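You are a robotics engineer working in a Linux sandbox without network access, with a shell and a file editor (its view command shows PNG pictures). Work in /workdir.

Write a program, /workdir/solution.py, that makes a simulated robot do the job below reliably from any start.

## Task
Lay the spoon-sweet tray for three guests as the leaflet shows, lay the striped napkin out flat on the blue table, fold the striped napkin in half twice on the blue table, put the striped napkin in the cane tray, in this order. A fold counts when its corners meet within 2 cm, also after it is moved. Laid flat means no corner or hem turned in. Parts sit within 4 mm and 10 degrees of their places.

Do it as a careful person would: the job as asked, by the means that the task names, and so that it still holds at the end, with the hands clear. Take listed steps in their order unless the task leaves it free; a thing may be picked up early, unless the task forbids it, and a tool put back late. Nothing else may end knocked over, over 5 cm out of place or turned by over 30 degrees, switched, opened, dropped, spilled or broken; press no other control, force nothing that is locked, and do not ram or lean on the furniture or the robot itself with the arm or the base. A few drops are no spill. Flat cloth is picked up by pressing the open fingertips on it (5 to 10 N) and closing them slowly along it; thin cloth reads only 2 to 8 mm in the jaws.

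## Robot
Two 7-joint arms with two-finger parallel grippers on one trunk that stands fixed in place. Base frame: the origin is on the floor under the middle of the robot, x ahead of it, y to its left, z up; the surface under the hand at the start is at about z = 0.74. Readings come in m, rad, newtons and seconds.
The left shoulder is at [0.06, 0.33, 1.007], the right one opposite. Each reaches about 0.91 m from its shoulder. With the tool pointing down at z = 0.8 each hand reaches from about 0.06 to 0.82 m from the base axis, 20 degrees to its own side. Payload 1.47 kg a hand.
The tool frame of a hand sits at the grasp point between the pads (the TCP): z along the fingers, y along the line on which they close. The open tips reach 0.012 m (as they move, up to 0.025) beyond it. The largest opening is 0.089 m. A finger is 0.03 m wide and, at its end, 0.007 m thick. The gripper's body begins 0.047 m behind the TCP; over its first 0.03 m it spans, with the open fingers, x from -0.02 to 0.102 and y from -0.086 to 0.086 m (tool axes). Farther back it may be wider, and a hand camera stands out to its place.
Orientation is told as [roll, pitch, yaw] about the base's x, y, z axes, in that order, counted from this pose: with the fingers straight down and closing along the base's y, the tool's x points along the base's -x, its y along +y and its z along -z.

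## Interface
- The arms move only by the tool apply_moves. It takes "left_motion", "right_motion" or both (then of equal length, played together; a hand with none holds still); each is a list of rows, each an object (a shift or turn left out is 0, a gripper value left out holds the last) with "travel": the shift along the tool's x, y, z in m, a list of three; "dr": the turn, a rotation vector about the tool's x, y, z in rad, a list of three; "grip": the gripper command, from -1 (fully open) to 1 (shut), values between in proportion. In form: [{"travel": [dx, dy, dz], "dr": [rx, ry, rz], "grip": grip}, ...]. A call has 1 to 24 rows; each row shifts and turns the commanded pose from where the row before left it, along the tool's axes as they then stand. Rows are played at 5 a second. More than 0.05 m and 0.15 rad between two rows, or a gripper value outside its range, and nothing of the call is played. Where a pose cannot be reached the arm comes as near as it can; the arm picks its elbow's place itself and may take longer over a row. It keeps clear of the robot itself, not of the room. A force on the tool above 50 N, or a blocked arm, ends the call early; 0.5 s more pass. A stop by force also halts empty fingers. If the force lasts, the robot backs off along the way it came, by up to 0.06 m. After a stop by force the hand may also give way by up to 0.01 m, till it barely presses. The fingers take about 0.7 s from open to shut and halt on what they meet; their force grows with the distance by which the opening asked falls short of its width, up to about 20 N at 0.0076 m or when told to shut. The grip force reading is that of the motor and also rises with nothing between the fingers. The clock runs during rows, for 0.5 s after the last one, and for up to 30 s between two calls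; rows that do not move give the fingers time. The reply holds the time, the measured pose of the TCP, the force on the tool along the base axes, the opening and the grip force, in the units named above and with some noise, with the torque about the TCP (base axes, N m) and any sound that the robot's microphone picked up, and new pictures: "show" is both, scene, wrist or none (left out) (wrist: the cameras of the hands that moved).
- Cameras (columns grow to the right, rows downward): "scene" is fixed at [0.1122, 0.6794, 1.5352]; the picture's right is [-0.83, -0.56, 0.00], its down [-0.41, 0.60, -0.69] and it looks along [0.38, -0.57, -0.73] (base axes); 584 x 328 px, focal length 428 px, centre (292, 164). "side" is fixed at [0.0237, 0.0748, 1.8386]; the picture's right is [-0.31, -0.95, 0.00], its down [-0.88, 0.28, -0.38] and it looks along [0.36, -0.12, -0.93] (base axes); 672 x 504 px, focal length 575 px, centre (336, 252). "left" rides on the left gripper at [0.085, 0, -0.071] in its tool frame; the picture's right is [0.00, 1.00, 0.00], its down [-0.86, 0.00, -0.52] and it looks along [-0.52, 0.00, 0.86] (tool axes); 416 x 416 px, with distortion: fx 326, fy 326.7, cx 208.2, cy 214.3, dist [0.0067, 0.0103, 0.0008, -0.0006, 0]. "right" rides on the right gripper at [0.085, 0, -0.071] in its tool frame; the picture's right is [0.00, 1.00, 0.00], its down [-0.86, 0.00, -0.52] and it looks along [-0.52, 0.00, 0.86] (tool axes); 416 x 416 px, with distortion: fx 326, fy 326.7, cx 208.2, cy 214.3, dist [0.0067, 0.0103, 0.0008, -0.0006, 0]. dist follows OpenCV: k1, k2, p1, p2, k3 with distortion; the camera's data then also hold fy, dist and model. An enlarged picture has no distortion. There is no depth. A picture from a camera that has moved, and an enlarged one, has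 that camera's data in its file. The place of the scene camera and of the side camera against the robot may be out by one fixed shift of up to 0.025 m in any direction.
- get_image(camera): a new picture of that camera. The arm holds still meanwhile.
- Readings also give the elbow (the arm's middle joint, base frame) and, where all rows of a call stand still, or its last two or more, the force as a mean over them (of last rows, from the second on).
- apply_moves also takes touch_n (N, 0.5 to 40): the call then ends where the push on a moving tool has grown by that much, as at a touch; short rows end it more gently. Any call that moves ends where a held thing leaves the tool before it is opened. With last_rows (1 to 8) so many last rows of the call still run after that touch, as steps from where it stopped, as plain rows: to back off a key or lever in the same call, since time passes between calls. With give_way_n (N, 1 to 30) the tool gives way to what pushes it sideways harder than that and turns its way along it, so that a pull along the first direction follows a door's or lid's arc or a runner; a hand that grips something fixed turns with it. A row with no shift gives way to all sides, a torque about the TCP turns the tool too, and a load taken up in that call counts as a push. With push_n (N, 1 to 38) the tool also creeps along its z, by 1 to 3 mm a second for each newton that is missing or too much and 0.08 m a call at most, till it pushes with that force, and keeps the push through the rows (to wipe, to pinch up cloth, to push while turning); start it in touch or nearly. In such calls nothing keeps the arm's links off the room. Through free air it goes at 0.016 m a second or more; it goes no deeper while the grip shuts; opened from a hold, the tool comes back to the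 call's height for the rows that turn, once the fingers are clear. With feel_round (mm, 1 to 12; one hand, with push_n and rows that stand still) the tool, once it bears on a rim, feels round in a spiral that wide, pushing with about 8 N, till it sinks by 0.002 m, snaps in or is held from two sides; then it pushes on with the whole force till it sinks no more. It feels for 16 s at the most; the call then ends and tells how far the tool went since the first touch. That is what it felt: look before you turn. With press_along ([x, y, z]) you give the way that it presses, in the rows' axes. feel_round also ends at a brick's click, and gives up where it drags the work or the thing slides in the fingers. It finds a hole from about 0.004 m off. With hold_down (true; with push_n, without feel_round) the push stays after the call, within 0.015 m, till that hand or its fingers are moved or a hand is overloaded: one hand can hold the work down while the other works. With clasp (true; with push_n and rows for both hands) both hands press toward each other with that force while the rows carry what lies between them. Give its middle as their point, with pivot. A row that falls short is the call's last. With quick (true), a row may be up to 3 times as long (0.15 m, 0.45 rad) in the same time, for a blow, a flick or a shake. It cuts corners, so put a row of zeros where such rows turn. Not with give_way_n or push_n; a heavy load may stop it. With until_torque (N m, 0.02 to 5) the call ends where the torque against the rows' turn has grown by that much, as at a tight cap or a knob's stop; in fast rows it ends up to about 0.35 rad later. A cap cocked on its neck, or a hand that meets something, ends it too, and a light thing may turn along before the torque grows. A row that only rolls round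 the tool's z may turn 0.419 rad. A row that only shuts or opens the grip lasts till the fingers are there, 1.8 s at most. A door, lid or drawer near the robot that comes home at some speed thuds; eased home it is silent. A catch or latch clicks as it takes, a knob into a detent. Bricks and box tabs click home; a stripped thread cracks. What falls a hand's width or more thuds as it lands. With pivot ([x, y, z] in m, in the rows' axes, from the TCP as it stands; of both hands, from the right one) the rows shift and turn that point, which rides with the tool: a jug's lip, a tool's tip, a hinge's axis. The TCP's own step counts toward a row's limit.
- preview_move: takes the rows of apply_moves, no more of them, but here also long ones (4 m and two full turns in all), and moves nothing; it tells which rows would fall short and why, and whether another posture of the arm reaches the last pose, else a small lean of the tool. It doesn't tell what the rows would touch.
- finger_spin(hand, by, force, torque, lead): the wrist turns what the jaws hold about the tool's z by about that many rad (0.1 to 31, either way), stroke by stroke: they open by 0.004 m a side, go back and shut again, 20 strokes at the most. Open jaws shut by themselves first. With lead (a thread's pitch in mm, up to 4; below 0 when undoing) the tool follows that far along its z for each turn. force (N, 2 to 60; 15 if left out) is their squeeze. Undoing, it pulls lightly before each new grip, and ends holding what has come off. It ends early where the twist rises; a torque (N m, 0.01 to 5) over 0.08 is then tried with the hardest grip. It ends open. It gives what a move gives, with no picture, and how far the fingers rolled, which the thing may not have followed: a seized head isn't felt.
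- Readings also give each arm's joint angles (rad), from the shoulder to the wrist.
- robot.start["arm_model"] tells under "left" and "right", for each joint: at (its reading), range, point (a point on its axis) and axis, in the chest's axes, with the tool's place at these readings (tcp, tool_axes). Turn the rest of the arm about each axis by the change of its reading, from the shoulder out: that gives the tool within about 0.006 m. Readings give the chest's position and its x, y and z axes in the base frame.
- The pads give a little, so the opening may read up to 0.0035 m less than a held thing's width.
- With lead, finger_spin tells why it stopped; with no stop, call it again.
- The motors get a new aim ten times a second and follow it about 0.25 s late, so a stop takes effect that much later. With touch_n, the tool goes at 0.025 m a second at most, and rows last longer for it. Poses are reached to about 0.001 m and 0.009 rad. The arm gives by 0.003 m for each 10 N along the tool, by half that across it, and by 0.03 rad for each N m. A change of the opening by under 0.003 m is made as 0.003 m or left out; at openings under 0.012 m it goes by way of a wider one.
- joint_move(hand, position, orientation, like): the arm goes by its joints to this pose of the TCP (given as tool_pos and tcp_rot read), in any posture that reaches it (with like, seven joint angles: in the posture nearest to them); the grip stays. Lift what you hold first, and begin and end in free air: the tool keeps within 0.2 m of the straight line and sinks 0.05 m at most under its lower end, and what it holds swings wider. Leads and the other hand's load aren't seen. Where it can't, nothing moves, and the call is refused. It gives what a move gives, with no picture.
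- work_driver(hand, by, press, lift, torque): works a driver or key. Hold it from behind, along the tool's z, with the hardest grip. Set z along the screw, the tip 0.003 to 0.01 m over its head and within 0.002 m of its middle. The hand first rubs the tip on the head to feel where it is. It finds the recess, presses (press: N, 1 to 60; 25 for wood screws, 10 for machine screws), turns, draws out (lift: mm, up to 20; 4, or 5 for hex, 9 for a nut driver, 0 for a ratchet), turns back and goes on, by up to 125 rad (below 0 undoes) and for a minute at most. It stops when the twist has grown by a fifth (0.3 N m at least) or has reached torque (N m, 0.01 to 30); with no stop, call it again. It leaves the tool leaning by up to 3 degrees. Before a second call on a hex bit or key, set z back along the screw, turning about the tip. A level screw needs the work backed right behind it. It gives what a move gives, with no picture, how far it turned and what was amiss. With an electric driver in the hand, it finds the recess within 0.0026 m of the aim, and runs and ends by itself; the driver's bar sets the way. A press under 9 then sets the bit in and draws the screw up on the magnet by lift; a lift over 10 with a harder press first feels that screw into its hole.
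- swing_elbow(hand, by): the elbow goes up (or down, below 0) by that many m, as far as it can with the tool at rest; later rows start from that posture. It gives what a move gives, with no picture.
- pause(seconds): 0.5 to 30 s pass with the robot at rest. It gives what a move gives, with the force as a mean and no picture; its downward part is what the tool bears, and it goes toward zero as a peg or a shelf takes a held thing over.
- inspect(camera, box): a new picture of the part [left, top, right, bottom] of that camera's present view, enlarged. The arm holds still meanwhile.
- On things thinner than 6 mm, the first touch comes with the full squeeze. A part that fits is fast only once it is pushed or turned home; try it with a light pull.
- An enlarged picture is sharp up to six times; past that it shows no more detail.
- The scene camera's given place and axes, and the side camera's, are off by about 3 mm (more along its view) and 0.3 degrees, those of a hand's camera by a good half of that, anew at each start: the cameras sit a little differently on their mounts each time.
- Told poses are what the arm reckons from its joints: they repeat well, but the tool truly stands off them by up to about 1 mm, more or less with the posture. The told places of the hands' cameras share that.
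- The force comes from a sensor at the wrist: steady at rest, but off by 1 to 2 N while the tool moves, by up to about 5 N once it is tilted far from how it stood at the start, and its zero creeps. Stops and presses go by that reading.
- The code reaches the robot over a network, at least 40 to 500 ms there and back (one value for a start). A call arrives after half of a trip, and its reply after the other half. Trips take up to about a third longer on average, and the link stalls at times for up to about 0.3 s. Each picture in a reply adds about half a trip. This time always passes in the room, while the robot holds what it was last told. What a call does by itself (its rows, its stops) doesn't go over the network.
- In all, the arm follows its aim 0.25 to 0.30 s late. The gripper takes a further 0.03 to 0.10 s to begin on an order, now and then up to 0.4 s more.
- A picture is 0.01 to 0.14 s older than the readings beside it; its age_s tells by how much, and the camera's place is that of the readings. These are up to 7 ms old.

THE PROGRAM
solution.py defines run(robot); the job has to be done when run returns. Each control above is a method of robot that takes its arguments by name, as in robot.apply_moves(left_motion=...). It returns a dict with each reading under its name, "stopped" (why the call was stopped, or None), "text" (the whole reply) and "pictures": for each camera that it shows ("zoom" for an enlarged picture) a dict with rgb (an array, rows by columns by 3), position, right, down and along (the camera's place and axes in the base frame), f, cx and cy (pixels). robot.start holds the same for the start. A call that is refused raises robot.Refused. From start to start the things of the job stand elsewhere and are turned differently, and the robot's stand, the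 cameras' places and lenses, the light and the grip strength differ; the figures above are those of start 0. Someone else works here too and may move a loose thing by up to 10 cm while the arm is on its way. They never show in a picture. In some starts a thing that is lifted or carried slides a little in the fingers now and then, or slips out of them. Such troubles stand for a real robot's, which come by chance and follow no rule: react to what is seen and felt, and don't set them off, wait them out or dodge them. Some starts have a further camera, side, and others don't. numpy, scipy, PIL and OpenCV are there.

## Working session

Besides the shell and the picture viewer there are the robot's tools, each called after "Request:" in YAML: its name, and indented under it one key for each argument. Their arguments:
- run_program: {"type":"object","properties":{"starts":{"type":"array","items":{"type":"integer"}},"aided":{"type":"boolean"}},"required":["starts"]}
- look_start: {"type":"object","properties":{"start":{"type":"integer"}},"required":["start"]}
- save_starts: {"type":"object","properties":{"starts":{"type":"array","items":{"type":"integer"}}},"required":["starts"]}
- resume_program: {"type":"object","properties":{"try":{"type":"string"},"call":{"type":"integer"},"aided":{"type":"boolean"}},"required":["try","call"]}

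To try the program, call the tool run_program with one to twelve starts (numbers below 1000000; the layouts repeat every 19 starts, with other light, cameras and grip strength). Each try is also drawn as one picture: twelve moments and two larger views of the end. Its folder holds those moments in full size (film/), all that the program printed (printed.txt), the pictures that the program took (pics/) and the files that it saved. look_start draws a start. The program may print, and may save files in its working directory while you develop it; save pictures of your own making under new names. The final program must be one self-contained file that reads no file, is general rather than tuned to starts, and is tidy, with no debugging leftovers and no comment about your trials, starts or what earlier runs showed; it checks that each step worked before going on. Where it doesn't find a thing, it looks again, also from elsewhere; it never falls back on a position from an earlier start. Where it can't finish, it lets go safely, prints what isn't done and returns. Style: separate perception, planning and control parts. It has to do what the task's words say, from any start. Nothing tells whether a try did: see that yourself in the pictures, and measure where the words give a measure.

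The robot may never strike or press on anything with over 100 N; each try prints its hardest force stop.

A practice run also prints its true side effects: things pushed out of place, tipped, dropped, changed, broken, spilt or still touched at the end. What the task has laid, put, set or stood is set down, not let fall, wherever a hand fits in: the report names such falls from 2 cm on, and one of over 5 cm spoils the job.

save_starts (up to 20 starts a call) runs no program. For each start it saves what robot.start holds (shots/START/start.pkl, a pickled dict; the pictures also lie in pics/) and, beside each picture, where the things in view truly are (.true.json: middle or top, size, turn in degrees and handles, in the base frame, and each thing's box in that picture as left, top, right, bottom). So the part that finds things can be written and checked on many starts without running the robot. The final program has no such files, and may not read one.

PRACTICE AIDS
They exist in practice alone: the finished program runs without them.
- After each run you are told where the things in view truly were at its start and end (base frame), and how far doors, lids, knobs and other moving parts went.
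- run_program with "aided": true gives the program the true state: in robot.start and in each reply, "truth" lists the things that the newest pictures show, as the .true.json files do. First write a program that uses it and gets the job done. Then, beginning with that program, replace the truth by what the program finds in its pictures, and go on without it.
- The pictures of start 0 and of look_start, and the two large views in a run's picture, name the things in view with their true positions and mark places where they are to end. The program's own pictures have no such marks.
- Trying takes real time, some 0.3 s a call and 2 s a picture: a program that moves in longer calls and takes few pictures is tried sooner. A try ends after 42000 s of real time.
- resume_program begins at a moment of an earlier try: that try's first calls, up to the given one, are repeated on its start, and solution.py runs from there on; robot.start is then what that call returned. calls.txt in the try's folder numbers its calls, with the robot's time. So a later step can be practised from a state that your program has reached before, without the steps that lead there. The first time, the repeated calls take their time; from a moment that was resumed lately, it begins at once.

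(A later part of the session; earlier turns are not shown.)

```bash
cd /workdir/dev; cat p1_geometry.py; cat p4_control.py; cat debug.py
```

```text
"""Lays the spoon-sweet tray, then spreads, folds and stows the striped napkin."""
import copy
import itertools
from dataclasses import dataclass, field, replace

import cv2
import numpy as np
from scipy import ndimage, optimize
from scipy.spatial.transform import Rotation

# ======================================================================================
# Geometry
# ======================================================================================

TABLE_Z = 0.74
HANDS = ("left", "right")
SIDE = {"left": 1, "right": -1}
SHOULDER = {"left": np.array([0.06, 0.33, 1.007]), "right": np.array([0.06, -0.33, 1.007])}
STAND_FRONT, STAND_END = 0.162, -0.465
TOOL_DOWN = np.diag([-1.0, 1.0, -1.0])
CAMERA_AT = np.array([0.085, 0.0, -0.071])
CAMERA_PITCH = 0.543
MAX_OPENING = 0.0887
UP = np.array([0.0, 0.0, 1.0])


class Trouble(Exception):
    """A step that cannot be completed."""


def wrap(angle, period=2 * np.pi):
    return (angle + period / 2) % period - period / 2


def unit(v):
    v = np.asarray(v, float)
    return v / max(np.linalg.norm(v), 1e-12)


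def heading(angle):
    return np.array([np.cos(angle), np.sin(angle)])


def bearing(v):
    return float(np.arctan2(v[1], v[0]))


def turn2(angle):
    c, s = np.cos(angle), np.sin(angle)
    return np.array([[c, -s], [s, c]])


def dist(a, b):
    return float(np.linalg.norm(np.asarray(a, float) - np.asarray(b, float)))


def patch(xs, ys):
    return np.array(list(itertools.product(np.atleast_1d(xs), np.atleast_1d(ys))))


def lifted(xy, height):
    """Table points raised to a height over the table top."""
    xy = np.asarray(xy, float)[..., :2]
    z = np.broadcast_to(TABLE_Z + np.asarray(height, float), xy.shape[:-1])
    return np.concatenate([xy, z[..., None]], -1)


def rotation(vector):
    return cv2.Rodrigues(np.asarray(vector, float))[0]


class Pose:
    """A tool pose: place, turn about the vertical, and the way the fingers lean from straight down."""

    def __init__(self, p, yaw=0.0, lean=(0.0, 0.0)):
        self.p, self.yaw, self.lean = np.array(p, float), float(yaw), np.array(lean, float)
        self.R = rotation([self.lean[1], -self.lean[0], 0.0]) @ rotation([0.0, 0.0, self.yaw]) @ TOOL_DOWN

    @staticmethod
    def from_axes(p, R, near_yaw):
        z = R[:, 2]
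        lean = unit(z[:2]) * np.arctan2(np.hypot(z[0], z[1]), -z[2])
        upright = rotation([lean[1], -lean[0], 0.0]).T @ R @ TOOL_DOWN
        return Pose(p, near_yaw + wrap(bearing(upright[:, 0]) - near_yaw), lean)

    @property
    def xy(self):
        return self.p[:2]

    @property
    def height(self):
        return self.p[2] - TABLE_Z

    def at(self, p):
        return Pose(p, self.yaw, self.lean)

    def moved(self, xy=(0.0, 0.0), up=0.0):
        return self.at(self.p + [xy[0], xy[1], up])

    def at_height(self, height):
        return self.at(lifted(self.p, height))

    def mix(self, other, t):
        return Pose(self.p + (other.p - self.p) * t, self.yaw + (other.yaw - self.yaw) * t,
                    self.lean + (other.lean - self.lean) * t)


def arm_links(hand, pose):
    """With the elbow up: the wrist's place from the shoulder, and the ways of the forearm and of the link after it."""
    z = pose.R[:, 2]
    flange = pose.p - 0.247 * z - SHOULDER[hand]
    out = unit([flange[0], flange[1], 0.0])
    link = unit(out - (out @ z) * z)
    for _ in range(4):
        wrist = flange - 0.076 * link
        span = np.linalg.norm(wrist)
        ahead = wrist / span
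        upward = unit(UP - ahead[2] * ahead)
        dip = np.arccos(np.clip((0.3512 ** 2 + span ** 2 - 0.2977 ** 2) / (2 * 0.3512 * span), -1, 1)) + 0.2225
        forearm = np.cos(dip) * ahead - np.sin(dip) * upward
        link = unit(forearm - (forearm @ z) * z)
    return wrist, forearm, link


def arm_posture(hand, pose):
    """The distance from shoulder to wrist, the wrist's bend, and the tool's turn on the wrist."""
    wrist, forearm, link = arm_links(hand, pose)
    bend = np.arccos(np.clip(forearm @ pose.R[:, 2], -1, 1)) * np.sign(link[:2] @ wrist[:2])
    turn = np.arctan2(link @ -pose.R[:, 1], link @ -pose.R[:, 0]) % (2 * np.pi)
    return np.linalg.norm(wrist), bend, turn


def arms_apart(poses):
    """The room between the two arms, from the shoulders to the hands' cameras."""
    points, radii = [], np.array([0.115, 0.1, 0.09] + [0.055] * 7 + [0.05, 0.045, 0.025])
    for hand in HANDS:
        pose, (wrist, forearm, _) = poses[hand], arm_links(hand, poses[hand])
        points.append(np.vstack([SHOULDER[hand] + np.outer((0.0, 0.33, 0.66), wrist - 0.28 * forearm),
                                 SHOULDER[hand] + wrist - np.outer((0.28, 0.21, 0.14, 0.07, 0.0), forearm),
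                                 pose.p - np.outer((0.247, 0.18, 0.12, 0.07), pose.R[:, 2]), pose.p + pose.R @ CAMERA_AT]))
    return (np.linalg.norm(points[0][:, None] - points[1], axis=-1) - radii[:, None] - radii).min()


def reach_margin(hand, pose):
    """Positive where the arm takes the pose with room to spare; roughly in metres."""
    span, bend, turn = arm_posture(hand, pose)
    return min(0.638 - span, span - 0.165, 0.1 * (bend - 0.2), 0.1 * (np.pi - 0.2 - abs(turn - np.pi)))


def wound(hand, pose):
    """The same pose, with its yaw counted on the branch that the wrist's last joint can follow."""
    ahead = bearing(pose.p - 0.2 * pose.R[:, 2] - SHOULDER[hand])
    near = ahead + arm_posture(hand, pose)[2]
    return Pose(pose.p, near + wrap(pose.yaw - near), pose.lean)


def viewing_pose(target, distance, yaw, slant, row=0.0):
    """The tool pose whose camera sees a point from that distance, `slant` off the vertical toward `yaw`,
    `row` rad above the picture's middle."""
    pose = Pose([0, 0, 0], yaw, heading(yaw) * (slant + row - CAMERA_PITCH))
    sight = np.append(heading(yaw) * np.sin(slant), -np.cos(slant))
    return pose.at(np.asarray(target, float) - distance * sight - pose.R @ CAMERA_AT)


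def tip_length(opening):
    """How far the fingertips reach beyond the TCP."""
    return float(np.interp(opening, [0.0, 0.02, 0.04, 0.05, 0.062, 0.075, MAX_OPENING],
                           [0.0248, 0.025, 0.024, 0.0228, 0.0208, 0.0175, 0.012]))

# ======================================================================================
# Control
# ======================================================================================

ROW_TIME = 0.2
ROWS_PER_CALL = 24
ROW_TURN = 0.14
STILL = {"travel": [0.0, 0.0, 0.0]}
HOVER = 0.095


def grip_command(opening):
    return float(np.clip(1 - 2 * opening / MAX_OPENING, -1, 1))


def row_between(a, b):
    return {"travel": (a.R.T @ (b.p - a.p)).tolist(), "dr": Rotation.from_matrix(a.R.T @ b.R).as_rotvec().tolist()}


class Arms:
    """Moves the hands along straight stretches and keeps the newest readings."""

    def __init__(self, robot):
        self.robot = robot
        self.readings = robot.start

    def pose(self, hand):
        p = np.array(self.readings[hand + "_tool_pos"])
        R = Rotation.from_euler("xyz", self.readings[hand + "_tcp_rot"]).as_matrix() @ TOOL_DOWN
        last_joint = self.readings[hand + "_joint angles"][6] * (1 if hand == "left" else -1)
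        return Pose.from_axes(p, R, bearing(p - 0.2 * R[:, 2] - SHOULDER[hand]) + np.pi + last_joint)

    def opening(self, hand):
        return self.readings[hand + "_width"]

    def squeeze(self, hand):
        return self.readings[hand + "_grip_force"]

    def force(self, hand):
        return np.array(self.readings[hand + "_ft_force"])

    def play(self, rows, **options):
        """Plays rows and tells how the call ended: done, touch, lost, short or blocked."""
        self.readings = self.robot.apply_moves(**{hand + "_motion": r for hand, r in rows.items()}, **options)
        stopped = self.readings["stopped"]
        if stopped:
            return "touch" if "as was asked" in stopped else "lost" if "held" in stopped else "blocked"
        return "short" if "out of reach" in self.readings["text"] else "done"

    def rows(self, ways, speed, opening=None):
        """Rows of equal number that take each hand through its poses."""
        tracks = {hand: [self.pose(hand)] for hand in ways}
        for goals in zip(*ways.values()):
            goals = {hand: wound(hand, goal) for hand, goal in zip(ways, goals)}
            steps = 1
            for hand, b in goals.items():
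                a = tracks[hand][-1]
                steps = max(steps, dist(a.p, b.p) / (speed * ROW_TIME),
                            (abs(b.yaw - a.yaw) + dist(a.lean, b.lean)) / ROW_TURN)
            steps = int(np.ceil(steps))
            for hand, b in goals.items():
                a = tracks[hand][-1]
                tracks[hand] += [a.mix(b, (i + 1) / steps) for i in range(steps)]
        grip = {} if opening is None else {"grip": grip_command(opening)}
        return {hand: [dict(row_between(a, b), **grip) for a, b in zip(track, track[1:])] for hand, track in tracks.items()}

    def follow(self, ways, speed=0.22, opening=None, **options):
        rows = self.rows(ways, speed, opening)
        count = len(next(iter(rows.values())))
        for first in range(0, count, ROWS_PER_CALL):
            outcome = self.play({hand: r[first:first + ROWS_PER_CALL] for hand, r in rows.items()}, **options)
            if outcome != "done":
                return outcome
        return "done"

    def go(self, hand, *poses, **options):
        return self.follow({hand: poses}, **options)

    def settle(self, hand, pose, point=(0.0, 0.0, 0.0), tolerance=0.0004):
        """Takes out what the joints' friction leaves of a move, judged at a point that rides with the tool."""
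        for _ in range(4):
            now = self.pose(hand)
            off = pose.p + pose.R @ point - now.p - now.R @ point
            if np.linalg.norm(off * [1, 1, 0.3]) < tolerance:
                break
            self.go(hand, now.at(now.p + off))

    def set_opening(self, hands, opening, rows=2, **options):
        """Opens or shuts the jaws evenly over a number of rows."""
        ramps = {hand: np.linspace(grip_command(self.opening(hand)), grip_command(opening), rows + 1)[1:]
                 for hand in hands}
        return self.play({hand: [{"grip": float(g)} for g in ramp] for hand, ramp in ramps.items()}, **options)

    def rest(self, seconds=0.5):
        self.readings = self.robot.pause(seconds=seconds)

    def raise_elbow(self, hand):
        """Swings the elbow back over the line from shoulder to hand if it has drifted aside."""
        pose = self.pose(hand)
        ahead = unit((pose.p - 0.247 * pose.R[:, 2] - SHOULDER[hand])[:2])
        elbow = np.array(self.readings[hand + "_elbow"]) - SHOULDER[hand]
        if abs(ahead[0] * elbow[1] - ahead[1] * elbow[0]) > 0.06:
            try:
                self.readings = self.robot.swing_elbow(hand=hand, by=0.15)
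            except self.robot.Refused:
                pass

    def unwind(self, hand):
        """Where the shoulder has wound up, brings it back with the hand staying where it is, high in free air."""
        joints, pose = list(self.readings[hand + "_joint angles"]), self.pose(hand)
        if abs(joints[2]) > 0.6:
            joints[:3] = -SIDE[hand] * bearing(arm_links(hand, pose)[0]), 0.0, 0.0
            joints[4] = 0.0
            try:
                self.readings = self.robot.joint_move(hand=hand, position=self.readings[hand + "_tool_pos"],
                                                      orientation=self.readings[hand + "_tcp_rot"], like=joints)
            except self.robot.Refused:
                pass
            note('UNWIND', hand, self.readings[hand + "_joint angles"])

    def picture(self, hand):
        return self.robot.get_image(camera=hand)["pictures"][hand]


class Setback(Exception):
    """An attempt that failed in a way that another one may mend."""


def persist(complaint, step, *arguments, attempts=6):
    """Repeats a step after each setback, and gives up with the complaint in the end."""
    for _ in range(attempts):
        try:
            return step(*arguments)
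        except Setback as setback:
            note('SETBACK', setback)
            reason = setback
    raise Trouble(f"{complaint}: {reason}")


class Bench:
    """The arms, their cameras and the scene: looking, and getting about."""

    def __init__(self, robot):
        self.arms, self.scene = Arms(robot), Scene()
        self.mounts = {hand: np.zeros(6) for hand in HANDS}
        self.tints = {hand: TABLE_TINT for hand in HANDS}
        self.calibrated = set()

    def look(self, hand):
        arms = self.arms
        view = View(arms.picture(hand), hand, arms.pose(hand), arms.opening(hand), self.mounts[hand], self.tints[hand])
        self.tints[hand] = view.tint
        return view

    def travel(self, hand, goal, opening=None, load=np.zeros((0, 3))):
        """Takes a hand, with the points of its load, over whatever stands in between."""
        arms = self.arms
        body = np.vstack([hand_points(arms.opening(hand) if opening is None else opening), load])
        for attempt in range(3):
            if attempt:
                arms.raise_elbow(hand)
                arms.go(hand, arms.pose(hand).moved(0.02 * unit(EASY_REACH[hand] - arms.pose(hand).xy), 0.005), speed=0.06)
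            route = plan_route(hand, arms.pose(hand), goal, body, self.scene.solids())
            if opening is not None and route[0].height > arms.pose(hand).height + 0.005:
                arms.go(hand, route[0])
            if arms.go(hand, *route, opening=opening) != "short" or dist(arms.pose(hand).p, goal.p) < 0.01:
                break

    def park(self, hand):
        if dist(self.arms.pose(hand).p, PARKED[hand].p) > 0.02:
            self.travel(hand, PARKED[hand])
        self.arms.unwind(hand)

    def take_turn(self, hand):
        """Clears the table for one hand."""
        self.park(HANDS[hand == "left"])

    def survey(self):
        """Looks the whole table over with both hands, from other places again while something is missing."""
        arms = self.arms
        arms.follow({hand: [arms.pose(hand).at_height(0.36)] for hand in HANDS})
        arms.follow({hand: [survey_pose(hand, SURVEY_SPOTS[hand][0], 0.1)] for hand in HANDS}, opening=MAX_OPENING)
        for shift, slant in ((0.0, 0.1), (0.06, -0.1)):
            views = []
            for hand in HANDS:
                arms.raise_elbow(hand)
                for spot in SURVEY_SPOTS[hand]:
                    arms.go(hand, survey_pose(hand, np.add(spot, shift), slant))
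                    views.append(self.look(hand))
                arms.go(hand, PARKED[hand])
            if self.scene.survey(views, strays=shift > 0):
                break
        note('survey', [(t.kind.name, t.xy, round(t.yaw, 2), round(getattr(t, 'match', 0), 2)) for t in self.scene.standing()])

    def calibrate(self, hand, tray):
        """Finds how a hand's camera truly sits, from views of a tray with the tool turned on the spot."""
        if hand in self.calibrated:
            return
        views = []
        for pose in calibration_poses(hand, tray, self.scene.solids()):
            self.travel(hand, pose, MAX_OPENING)
            view, before = self.look(hand), tray.xy
            if self.scene.refresh(view, tray):
                views = (views if dist(before, tray.xy) < 0.009 else []) + [view.without(self.scene.upright())]
        if len(views) >= 3:
            mount = np.zeros(6)
            found = fit(views, tray, (0.008, 0.004, 0.002, 0.002), mount=mount)
            note('mount', hand, mount * 1000, found.score)
            if found.score > 0.7 and np.linalg.norm(mount[:3]) < 0.006:
                tray.xy, tray.yaw, self.mounts[hand] = found.xy, found.yaw, mount
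                self.calibrated.add(hand)

    def let_go(self, hand, opening):
        """Opens the jaws and draws them up off what they held."""
        arms = self.arms
        arms.set_opening([hand], opening, rows=4)
        arms.go(hand, arms.pose(hand).moved(up=0.04), speed=0.08)
        arms.go(hand, arms.pose(hand).moved(up=HOVER - 0.04))

    def stand_down(self):
        """Lowers whatever the hands still hold until it rests, lets go of it, and clears the table."""
        arms = self.arms
        for hand in HANDS:
            if arms.squeeze(hand) > 4 and arms.opening(hand) > 0.001:
                arms.go(hand, arms.pose(hand).at_height(0.03), speed=0.02, touch_n=4)
                self.let_go(hand, arms.opening(hand) + 0.015)
        for hand in HANDS:
            self.park(hand)

# ---- debug wrapper (not in the final program)
import pickle as _pk, time as _time, builtins as _bi, traceback as _tb
_log = open('log.txt', 'w'); _T0 = _time.time()
def note(*a):
    if a and a[0] == 'HANG':
        if OPT.get('watch'):
            r = a[1]; A = Arms(r); A.readings = r.last; m = (A.pose('left').p + A.pose('right').p) / 2 - [0, 0, 0.14]; p = _SPY[0].start0
            d = m - p['position']; u = p['cx'] + p['f'] * (d @ p['right']) / (d @ p['along']); v = p['cy'] + p['f'] * (d @ p['down']) / (d @ p['along'])
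            try: r.inspect(camera='scene', box=[int(max(u - 85, 0)), int(max(v - 85, 0)), int(min(u + 85, 584)), int(min(v + 85, 328))]); note('SNAP hang', r.n)
            except Exception as e: note(e)
        return
    if a and a[0] == 'CLOTH':
        c = a[1]; t = [t for t in _SPY[0].truth or [] if t['name'] == 'striped napkin']; C = np.array(t[0]['own_corners']) if t else None
        return note('SNAP view', a[2], 'share %.2f' % c.share, 'box', np.round(2000 * np.sort(c.box().kind.half)).astype(int), 'd', round(1000 * c.flaw().depth),
                    *(['T', t[0]['lies_open'], [round(dist(C[i], C[j]) * 1000) for i, j in ((0, 1), (1, 2), (2, 3), (3, 0), (0, 2), (1, 3))], 'z', np.round((C[:, 2] - .74) * 1000).astype(int)] if t else []))
    with np.printoptions(precision=4, suppress=True, linewidth=200):
        _bi.print(*[round(x, 4) if isinstance(x, float) else x for x in a], file=_log); _log.flush()
Pose.__repr__ = lambda s: 'P(%.4f %.4f h%.4f y%.2f l%.2f,%.2f)' % (s.p[0], s.p[1], s.p[2]-TABLE_Z, s.yaw, *s.lean)
class Spy:
    def __init__(s, robot):
        s._r = robot; s.start = robot.start; s.Refused = robot.Refused; s.n = 0; s.last = robot.start; s.truth = robot.start.get('truth'); s.tag = ''; s.start0 = robot.start.get('pictures', {}).get('scene')
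    def __getattr__(s, name):
        f = getattr(s._r, name)
        def call(**kw):
            rep = f(**kw); s.n += 1
            import sys
            fr = sys._getframe(1); chain = []
            while fr and len(chain) < 9: chain.append(fr.f_code.co_name); fr = fr.f_back
            chain = [c for c in chain if c not in ('play', 'follow', 'go', 'picture', 'run', '_run', '<module>', '_run_code', '_run_module_as_main','<listcomp>','<genexpr>')][:3]
            if 'time_s' in rep:
                s.last = rep; A = Arms(s); A.readings = rep
                hs = [h for h in HANDS if h + '_motion' in kw or kw.get('hand') == h] or (list(HANDS) if name == 'pause' else [])
                ex = [l[:30]+'..'+l[-80:] if 'reach' in l else l[:75] for l in rep['text'].split('\n') if not l.startswith(('time_s','left_','right_','chest','left joints','right joints','stops so'))]
                ex = ['touch' if 'force on the tool changed' in e else e for e in ex]
                note('  #%d t%.0f/%.0f %s' % (s.n, rep['time_s'], _time.time()-_T0, '<'.join(chain)), *['%s %r F%s w%.4f g%.0f' % (h[0].upper(), A.pose(h), str(rep[h+'_ft_force']).replace(' ',''), rep[h+'_width'], rep[h+'_grip_force']) for h in hs], *ex)
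            for k, p in rep.get('pictures', {}).items():
                s.truth = rep.get('truth')
                _pk.dump(dict(p, truth=rep.get('truth'), camera=kw.get('camera'), box=kw.get('box'), readings={a: b for a, b in s.last.items() if a.startswith(('left_', 'right_', 'time'))}, chain=chain), open('c%03d.pkl' % s.n, 'wb'))
                nap = [t for t in rep.get('truth') or [] if t['name'] == 'striped napkin']
                note('  #%d pic %s %s' % (s.n, kw.get('camera'), '<'.join(chain)), *([str(nap[0]['own_corners']).replace(' ',''), nap[0]['lies_open']] if nap and s.tag == 'cloth' else []))
            return rep
        return call
_refresh = Scene.refresh
def _spy_refresh(self, view, thing, held=(), **kw):
    masked = view.without([o for o in (*self.upright(), *held) if o is not thing]); before = (thing.xy, thing.yaw)
    r = _refresh(self, view, thing, held, **kw)
    n = _SPY[0].n; _pk.dump(dict(n=n, kind=thing.kind.name, before=before, after=(thing.xy, thing.yaw), lift=thing.lift, clear=np.packbits(masked.clear), eye=view.eye, axes=view.axes, ok=r), open('f%03d_%s.pk' % (n, thing.kind.name[-4:]), 'wb'))
    return r
Scene.refresh = _spy_refresh
_align = Scene.align_tray
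def _spy_align(self, view, landmark, *held):
    masked = view.without([*self.upright(), *held]); b = self.tray.xy; r = _align(self, view, landmark, *held); n = _SPY[0].n
    _pk.dump(dict(n=n, kind=landmark.kind.name, radius=landmark.kind.radius, before=(landmark.xy, landmark.yaw), after=(landmark.xy + self.tray.xy - b, landmark.yaw), lift=0, clear=np.packbits(masked.clear), eye=view.eye, axes=view.axes, ok=r), open('f%03d_align.pk' % n, 'wb'))
    return r
Scene.align_tray = _spy_align
_SPY = []
_run = run
def run(robot):
    try:
        _SPY.append(Spy(robot)); return _run(_SPY[0])
    except Exception:
        note(_tb.format_exc()); raise

Tip.__repr__ = lambda s: 'Tip(%.3f %.3f t%.1f l%.2f)' % (*s.xy, s.turn, s.likeness)
Line.__repr__ = lambda s: 'Line(%.3f %.3f y%.2f s%.3f h%.3f)' % (*s.middle, s.yaw, s.span, s.height)
def ticket():
    import os
    for i in range(100):
        try: os.close(os.open('/workdir/dev/tickets/%d' % i, os.O_CREAT | os.O_EXCL)); return i
        except FileExistsError: pass
def save(name, *things):
    _pk.dump(things, open(name, 'wb'))
```

```bash
cd /workdir/dev; cat t81.py; python3 t81.py '066*' | head -80
```

```text
# corner heights by truth index through the cycle; for twice folded: recess along the diagonal
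import sys,re,glob,ast,numpy as np
for d in sorted(glob.glob('/workdir/runs/'+sys.argv[1])):
    out=[]; C=None; on=0
    for l in open(d+'/log.txt'):
        m=re.match(r'  #(\d+) pic right (look<view|show<_lay2|show<_w).*?(\[\[.*\]\]) (\S+)',l)
        if m:
            C=np.array(ast.literal_eval(m[3]))*1000; z=(C[:,2]-740).round().astype(int); D=sorted(np.linalg.norm(p-q) for i,p in enumerate(C) for q in C[:i])
            s=','.join(map(str,z))
            if on and 'view' in m[2]: out.append('#%s z%s'%(m[1],s)+(' E%.0f'%D[-1] if D[-1]<80 else ''))
            elif on and 'lay' in m[2]: out.append('laid E%.0f'%D[-1])
        if l.startswith('FOLD'):
            if not on: out.append('flat z'+s)
            on=1; out.append('F')
        if l.startswith('LANDING'): out[-1]+=l.split()[1][0]
        if on and l.startswith(('EDGE','TUG','ALL','WIPE')): print(d[-3:],*out); out=[]; on=0
    if on: print(d[-3:],*out)
292 flat z7,4,1,1 Fe #414 z10,1,1,2 #424 z10,1,1,2 Fe #449 z5,8,7,9 E27 #459 z4,2,2,6 E27 laid E24
292 flat z6,8,1,6 Fe #642 z1,14,2,1 #652 z1,15,2,1 Fe #681 z1,13,1,1
293 flat z1,13,20,6 Fe #663 z4,1,1,10 #672 z4,1,0,10 Fe #701 z3,8,1,10
294 flat z2,10,8,9 Fs #698 z3,13,7,0 #708 z4,12,7,0 Fs #733 z9,1,1,1 E19 #744 z-15,-21,-23,-20 E22 #753 z-5,-13,-14,-12 E21 laid E15
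296 flat z4,6,1,10 Fs #541 z1,10,3,1 #552 z1,10,3,1 Fs #572 z2,12,1,3 E12 #581 z-10,5,-13,-9 E20 #590 z-3,9,-7,-1 E17 laid E14
297 flat z2,11,10,1 Fe #615 z3,1,1,8 #625 z2,1,1,8 Fe #644 z1,1,1,8 E11 #654 z-14,-11,-12,-4 E13 laid E9
297 flat z8,5,1,10 Fe #892 z1,2,2,15 #901 z1,1,2,15 Fe
298 flat z9,4,1,1 Fs #400 z12,1,1,1 #409 z12,1,1,2 Fs #430 z1,4,4,6 E18 #439 z-10,-4,-5,-1 E18 laid E17
300 flat z3,7,1,1 Fe #451 z3,8,1,1 #461 z3,8,1,1 Fe #481 z6,1,1,2 E12 #490 z-8,-19,-16,-14 E15 laid E11
300 flat z1,1,1,5 Fe #681 z4,3,1,9 #690 z4,3,1,9 Fe #709 z6,11,5,1 E18 #718 z-6,-2,-13,-17 E24 laid E22
301 flat z10,11,1,3 Fe #492 z1,1,2,8 #501 z1,1,2,8 F #528 z1,1,2,5
302 flat z3,5,1,1 Fs #611 z1,1,2,2 #624 z1,1,2,3 Fs #646 z1,6,8,6 E10 #656 z-9,-1,0,1 E13 laid E11
302 flat z1,6,1,8 Fs #839 z1,8,4,1 #849 z1,8,5,1 Fs
309 flat z5,1,1,1 Fs #525 z5,1,1,3 #534 z6,1,1,2 Fs #564 z2,1,1,4 #574 z1,1,-19,1 #576 z1,1,-19,1 #586 z1,3,1,1
309 flat z1,1,2,1 Fs #687 z2,3,3,2 #696 z2,3,3,2 F #723 z3,2,2,3
```

```bash
cd /workdir/dev; sed -n 1,140p p2_perception.py; cat lib.py ed.py
```

```text
# ======================================================================================
# Perception
# ======================================================================================

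BRIGHTNESS = np.array([1.0, 1.0, 1.0]) / 3
WARMTH = np.array([1.0, 0.0, -1.0])
TABLE_TINT = np.array([-0.27, 0.0, 0.03])


class View:
    """A hand camera's picture in log colours, with the table's colour as zero.
    `tint` stands in for that colour where the picture shows too little of the table."""

    def __init__(self, picture, hand, tool, opening, mount, tint=TABLE_TINT):
        self.picture, self.hand, self.tool = picture, hand, tool
        self.remount(mount)
        rgb = np.log(picture["rgb"].astype(np.float32) + 8)
        self.clear = np.ones(rgb.shape[:2], np.uint8)
        for side in (-1, 1):
            self.hide(tool.p + finger_corners(opening, side) @ tool.R.T)
        teal = rgb[..., 1] - rgb[..., 0]
        blue = (teal > 0.08) & (rgb[..., 2] - rgb[..., 0] > -0.08) & (self.clear > 0)
        if blue.sum() > 2000:
            table = np.median(rgb[blue & (teal > np.percentile(teal[blue], 75) - 0.08)], 0)
        else:
            table = np.median(rgb[..., 1]) + tint
        self.colour, self.tint = (rgb - table).astype(np.float32), table - table[1]

    def remount(self, mount):
        """Corrects the told camera place by a shift and a turn in the camera's own axes."""
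        told = np.array([self.picture[axis] for axis in ("right", "down", "along")]).T
        self.eye = np.array(self.picture["position"]) + told @ mount[:3]
        self.axes = told @ rotation(mount[3:])

    def project(self, points):
        """Pixel columns and rows of points; far outside the picture for points behind the camera."""
        p = self.picture
        local = (np.asarray(points, float) - self.eye) @ self.axes
        depth = np.maximum(local[..., 2], 1e-3)
        x, y = local[..., 0] / depth, local[..., 1] / depth
        k1, k2, p1, p2, _ = p.get("dist", np.zeros(5))
        r2 = np.minimum(x * x + y * y, 1.5)
        gain = 1 + k1 * r2 + k2 * r2 * r2
        x, y = x * gain + 2 * p1 * x * y + p2 * (r2 + 2 * x * x), y * gain + p1 * (r2 + 2 * y * y) + 2 * p2 * x * y
        uv = np.stack([p["cx"] + p["f"] * x, p["cy"] + p.get("fy", p["f"]) * y], -1) - 0.5
        return np.where(local[..., 2:] > 1e-3, np.clip(uv, -5000, 5000), -5000)

    def hide(self, corners):
        """Marks the part of the picture that a body with these corners covers."""
        corners = corners[(corners - self.eye) @ self.axes[:, 2] > 0.01]
        if len(corners) > 2:
            cv2.fillConvexPoly(self.clear, cv2.convexHull(self.project(corners).round().astype(np.int32)), 0)

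    def without(self, things):
        """The same view with all that these things cover hidden."""
        view = copy.copy(self)
        view.clear = self.clear.copy()
        for thing in things:
            view.hide(thing.corners(0.002))
        return view

    def sees(self, points):
        """The share of these points that is in sight."""
        return self.sample(np.reshape(points, (1, -1, 3)))[1].mean()

    def sample(self, points):
        """Colours at a two-dimensional array of points, and where they are in sight."""
        uv = self.project(points).astype(np.float32)
        colour = cv2.remap(self.colour, uv, None, cv2.INTER_LINEAR, borderMode=cv2.BORDER_REPLICATE)
        return colour, cv2.remap(self.clear, uv, None, cv2.INTER_NEAREST) > 0


def finger_corners(opening, side):
    tip = tip_length(opening)
    return np.array([[x, side * (opening / 2 + y), tip - z] for x in (-0.017, 0.017)
                     for y, z in ((-0.001, -0.002), (0.009, -0.002), (-0.001, 0.045), (0.03, 0.045))])


@dataclass
class Edge:
    """A level edge of a thing, in the thing's frame. `contrast` weighs the colours so that they rise outward.
    An edge that tops a `wall` is sharp only where that wall faces away from the camera."""
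    points: np.ndarray
    normals: np.ndarray
    contrast: np.ndarray
    height: float
    wall: bool = False


def rings(circles, contrast, height, count=32):
    normals = heading(np.arange(count) * 2 * np.pi / count).T
    return Edge(np.vstack([np.array([x, y]) + r * normals for x, y, r in circles]),
                np.tile(normals, (len(circles), 1)), np.array(contrast), height)


def frames(centres, half, contrast, height, spacing, wall=False):
    points, normals = [], []
    for centre, axis, side in itertools.product(centres, (0, 1), (-1, 1)):
        normal = side * np.eye(2)[axis]
        count = max(2, round(2 * half[1 - axis] / spacing))
        for along in np.linspace(-1, 1, count + 2)[1:-1] * half[1 - axis]:
            points.append(np.array(centre) + normal * half[axis] + np.eye(2)[1 - axis] * along)
            normals.append(normal)
    return Edge(np.array(points), np.array(normals), np.array(contrast), height, wall)


def lines(stretches, contrast, height):
    """An edge of straight stretches, each with its middle, its normal and half of its length."""
    points = [np.add(middle, turn2(np.pi / 2) @ normal * along) for middle, normal, half in stretches
              for along in np.linspace(-half, half, 8)]
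    return Edge(np.array(points), np.repeat([normal for _, normal, _ in stretches], 8, 0), np.array(contrast), height)


@dataclass(eq=False)
class Kind:
    """What one kind of thing looks like, and the room it takes: a box with rounded corners."""
    name: str
    half: tuple
    radius: float
    height: float
    warmth: tuple = (0.0, 0.0)
    least_match: float = 0.5
    period: float = 0.0
    edges: list = field(default_factory=list)


@dataclass(eq=False)
class Thing:
    kind: Kind
    xy: np.ndarray
    yaw: float = 0.0
    lift: float = 0.0
    score: float = 0.0

    def outward(self, points):
        """Points of the thing's frame in the base frame."""
        return self.xy + np.asarray(points) @ turn2(self.yaw).T

import glob,pickle,sys,os
_src=''.join(open(f).read() for f in sorted(glob.glob('/workdir/dev/p[0-9]*.py'),key=lambda f:f.replace('_','0')))
def note(*a): print(*a)
exec(compile(_src,'src','exec'))
np.set_printoptions(precision=4,suppress=True,linewidth=200)
def load(f,mount=np.zeros(6)):
    p=pickle.load(open(f,'rb')); h=p['camera']
    class R: start=p['readings']
    A=Arms(R); v=View(p,h,A.pose(h),A.opening(h),mount); v.file=f; v.truth=p['truth']; return v
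def views(d,mount=np.zeros(6)): return [load(f,mount) for f in sorted(glob.glob(f'/workdir/runs/{d}/c*.pkl'))]
def known(V,name):
    o={}
    for v in V:
        for t in v.truth or []:
            if t['name']==name and 'centre' in t: o[tuple(t['centre'])]=t
    return list(o.values())
def montage(T,cols,out='/workdir/v/a.png'):
    T=list(T)
    while len(T)%cols: T.append(T[0]*0)
    cv2.imwrite(out,np.vstack([np.hstack(T[i:i+cols]) for i in range(0,len(T),cols)])[...,::-1])
def plane(v,o,a,b,ha,hb,res,step=0.01,grid=0.3):
    S,T=np.meshgrid(np.arange(-ha,ha,res),np.arange(hb,-hb,-res))
    uv=v.project(np.array(o)+S[...,None]*np.array(a)+T[...,None]*np.array(b)).astype(np.float32)
    im=cv2.remap(v.picture['rgb'],uv,None,cv2.INTER_CUBIC); ov=im.copy()
    for k in range(-40,41):
        u=int(round((k*step+ha)/res)); w=int(round((hb-k*step)/res)); col=(255,0,0) if k==0 else (255,255,0) if k%5==0 else (255,255,255)
        cv2.line(ov,(u,0),(u,5000),col,1); cv2.line(ov,(0,w),(5000,w),col,1)
    return cv2.addWeighted(im,1-grid,ov,grid,0)
def overlay(v,things,scale=1.0,label=''):
    im=v.picture['rgb'].copy(); im[v.clear==0]=(im[v.clear==0]*0.6+(0,0,60)).astype(np.uint8); im=cv2.resize(im,None,fx=scale,fy=scale,interpolation=cv2.INTER_CUBIC if scale>=1 else cv2.INTER_AREA)
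    for t in things:
        (pts,nrm,h,rays),n=sight_edges(v,t,0.002); r=misfit(v,(pts,nrm,h,rays),t)
        for e in t.kind.edges:
            P=t.outward(e.points); N=e.normals@turn2(t.yaw).T; H=t.lift+e.height
            for u in v.project(lifted(P,H)): cv2.circle(im,tuple(((u+0.5)*scale).astype(int).tolist()),1,(255,0,0),-1)
        for u,a in zip(v.project(lifted(t.outward(pts),h+t.lift)),r): cv2.circle(im,tuple(((u+0.5)*scale).astype(int).tolist()),1,(0,255,0) if abs(a)<1.5 else (255,255,0),-1)
    cv2.putText(im,v.file.split('/')[-1][:-4]+' '+label,(4,14),0,0.45,(255,255,0),1)
    return im
def refreshes(d,pat='*'):
    out=[]
    for f in sorted(glob.glob(f'/workdir/runs/{d}/f[0-9]*_{pat}.pk')):
        r=pickle.load(open(f,'rb')); v=load(f'/workdir/runs/{d}/c{r["n"]:03d}.pkl'); v.eye,v.axes=r['eye'],r['axes']
        m=copy.copy(v); m.clear=np.unpackbits(r['clear'])[:416*416].reshape(416,416); r['v'],r['m']=v,m; r['chain']=v.picture['chain']; out.append(r)
    return out
KINDS={k.name:k for k in (TRAY,JAR,GLASS,DISH,BLOCK,BASKET)}
def sub(f,a,b,n=1):
    f='/workdir/dev/'+f; s=open(f).read(); assert s.count(a)>=1,(f,a); open(f,'w').write(s.replace(a,b) if n==0 else s.replace(a,b,n))
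def cut(f,a,b,new):
    f='/workdir/dev/'+f; s=open(f).read(); i=s.index(a); j=s.index(b,i) if b else len(s); open(f,'w').write(s[:i]+new+s[j:])
P1,P2,P2B,P3,P3B,P4,P5,P6,P9=['/workdir/dev/'+f for f in 'p1_geometry.py p2_perception.py p2b_napkin.py p3_planning.py p3b_napkin.py p4_control.py p5_tray.py p6_napkin.py p9_run.py'.split()]
def rep(f,a,b):
    s=open(f).read(); assert s.count(a)==1,(f,a,s.count(a)); open(f,'w').write(s.replace(a,b))
def between(f,a,b,new):
    s=open(f).read(); i=s.index(a); j=s.index(b,i) if b else len(s); open(f,'w').write(s[:i]+new+s[j:])
```

```bash
cd /workdir/runs; for d in 06[1-6]*; do grep -H -E '^SNAP (shut|laid)' $d/log.txt | sed 's/\/log.txt:SNAP//' ; done | cut -c1-120
```

```text
061_start221 shut 54  -34   -1   30| -13   -8   10| -19    5   15| -33    8   26 E30 w3.8
062_start221 shut 63   31    3    1|  17    2   -4|  23    1   10|  27    3   13 E20 w3.5
063_start264 shut 331   33    1    4|  27    2    0|  17    1  -16|   7    1    9 E27 w3.2
063_start264 laid 341 -183  -44  102|-178  -36   91|-189  -43   83|-185  -26   97 E22 w88.7
063_start266 shut 168   25    1   -8|  29    1    3|  33    2    4|  27    2   -0 E14 w3.7
063_start266 laid 179 -225  -45    8|-220  -48   17|-219  -51   17|-217  -44   16 E12 w88.7
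063_start266 shut 356   35    2    6|  30    1    5|  28    1   -8|  33    3   -2 E16 w3.7
063_start266 laid 367 -221  -54   18|-222  -52   18|-226  -46    8|-214  -45   13 E14 w88.7
063_start267 shut 209   32    2    5|  25    1    7|  26    1    1|  33    3    4 E8 w3.6
063_start267 laid 219 -185  -45   99|-189  -41  100|-193  -45   96|-186  -44   97 E9 w88.8
063_start267 shut 351   20    1   -5|  23    1    2|  27    1    2|  25    3   -2 E10 w3.6
063_start267 laid 361 -197  -42   93|-195  -40   98|-193  -41  100|-191  -39   93 E8 w88.8
063_start268 shut 202   29    0   -5|  31    1    3|  35    2    0|  31    2   -1 E8 w3.6
063_start268 laid 212 -204  -59   59|-200  -59   66|-200  -61   64|-199  -54   60 E7 w88.4
063_start271 shut 205   -2   -5  -29|  12    1    4|  30    1    2|  31    2   -4 E45 w3.2
063_start271 laid 215 -218  -33   32|-208  -42   59|-210  -57   55|-207  -54   49 E34 w88.8
063_start271 shut 406    9    1  -19|  19    1    9|  24    3    4|  26    2    1 E30 w3.2
063_start271 laid 416 -215  -40   39|-206  -47   59|-208  -49   58|-202  -46   52 E23 w88.8
063_start275 shut 246   33    3    2|  16    1  -12|  29    1    8|  31    2   13 E29 w3.3
063_start275 laid 256 -215  -50   23|-225  -42   14|-221  -55   24|-218  -54   33 E24 w88.4
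063_start276 shut 400   30    0   12|  21    2    2|  14   -0  -14|  20    0   18 E33 w3.5
063_start276 laid 410 -194  -47   92|-189  -37   74|-204  -45   71|-193  -39   95 E27 w88.7
063_start278 shut 159   24    1   -4|  24    1    3|  30    2    4|  28    3    3 E10 w3.2
063_start278 laid 169 -199  -49   89|-197  -45   92|-196  -47   95|-194  -44   92 E7 w88.8
066_start292 shut 464   16    2  -11|   8    1   15|  27    2    9|  23    3    3 E27 w3.2
066_start292 laid 474 -186  -17  120|-183    6  124|-181   -9  129|-182   -7  120 E24 w88.7
066_start294 shut 758   32    3   -6|  15    1   -2|  19    0    3|  21    1    8 E18 w3.5
066_start294 laid 768 -215  -46   14|-222  -42   19|-221  -43   23|-219  -43   28 E15 w88.7
066_start296 shut 595   31    2    2|  31    2   -0|  20    1   -1|  24    1    6 E11 w3.6
066_start296 laid 605 -208  -57   46|-200  -52   40|-213  -50   45|-208  -53   50 E14 w88.9
066_start297 shut 659   19    1   -5|  21    1    4|  24    2    7|  25    3    1 E13 w3.7
066_start297 laid 669 -198  -45   86|-196  -43   91|-194  -43   94|-191  -40   88 E9 w88.3
066_start298 shut 444   13    0   -2|  19    0   13|  28    3    2|  25    3   -7 E21 w3.6
066_start298 laid 454 -188  -18  115|-182  -11  125|-185  -21  125|-187  -24  114 E17 w88.5
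066_start300 shut 495   33    2    1|  22    1   -4|  32    1    3|  31    2    8 E15 w3.6
066_start300 laid 505 -197  -56   75|-203  -59   72|-200  -59   77|-198  -56   81 E11 w88.4
066_start300 shut 723   29    3    4|  27    2   15|  30    1    6|   8    1   -2 E25 w3.6
066_start300 laid 733 -196  -51   74|-191  -49   82|-196  -56   78|-205  -39   69 E22 w88.8
066_start302 shut 661   25    1   -4|  27    2    1|  33    2    0|  32    3   -7 E10 w3.6
066_start302 laid 671 -195  -47   92|-188  -44   94|-185  -47   96|-190  -47   88 E11 w88.8
```

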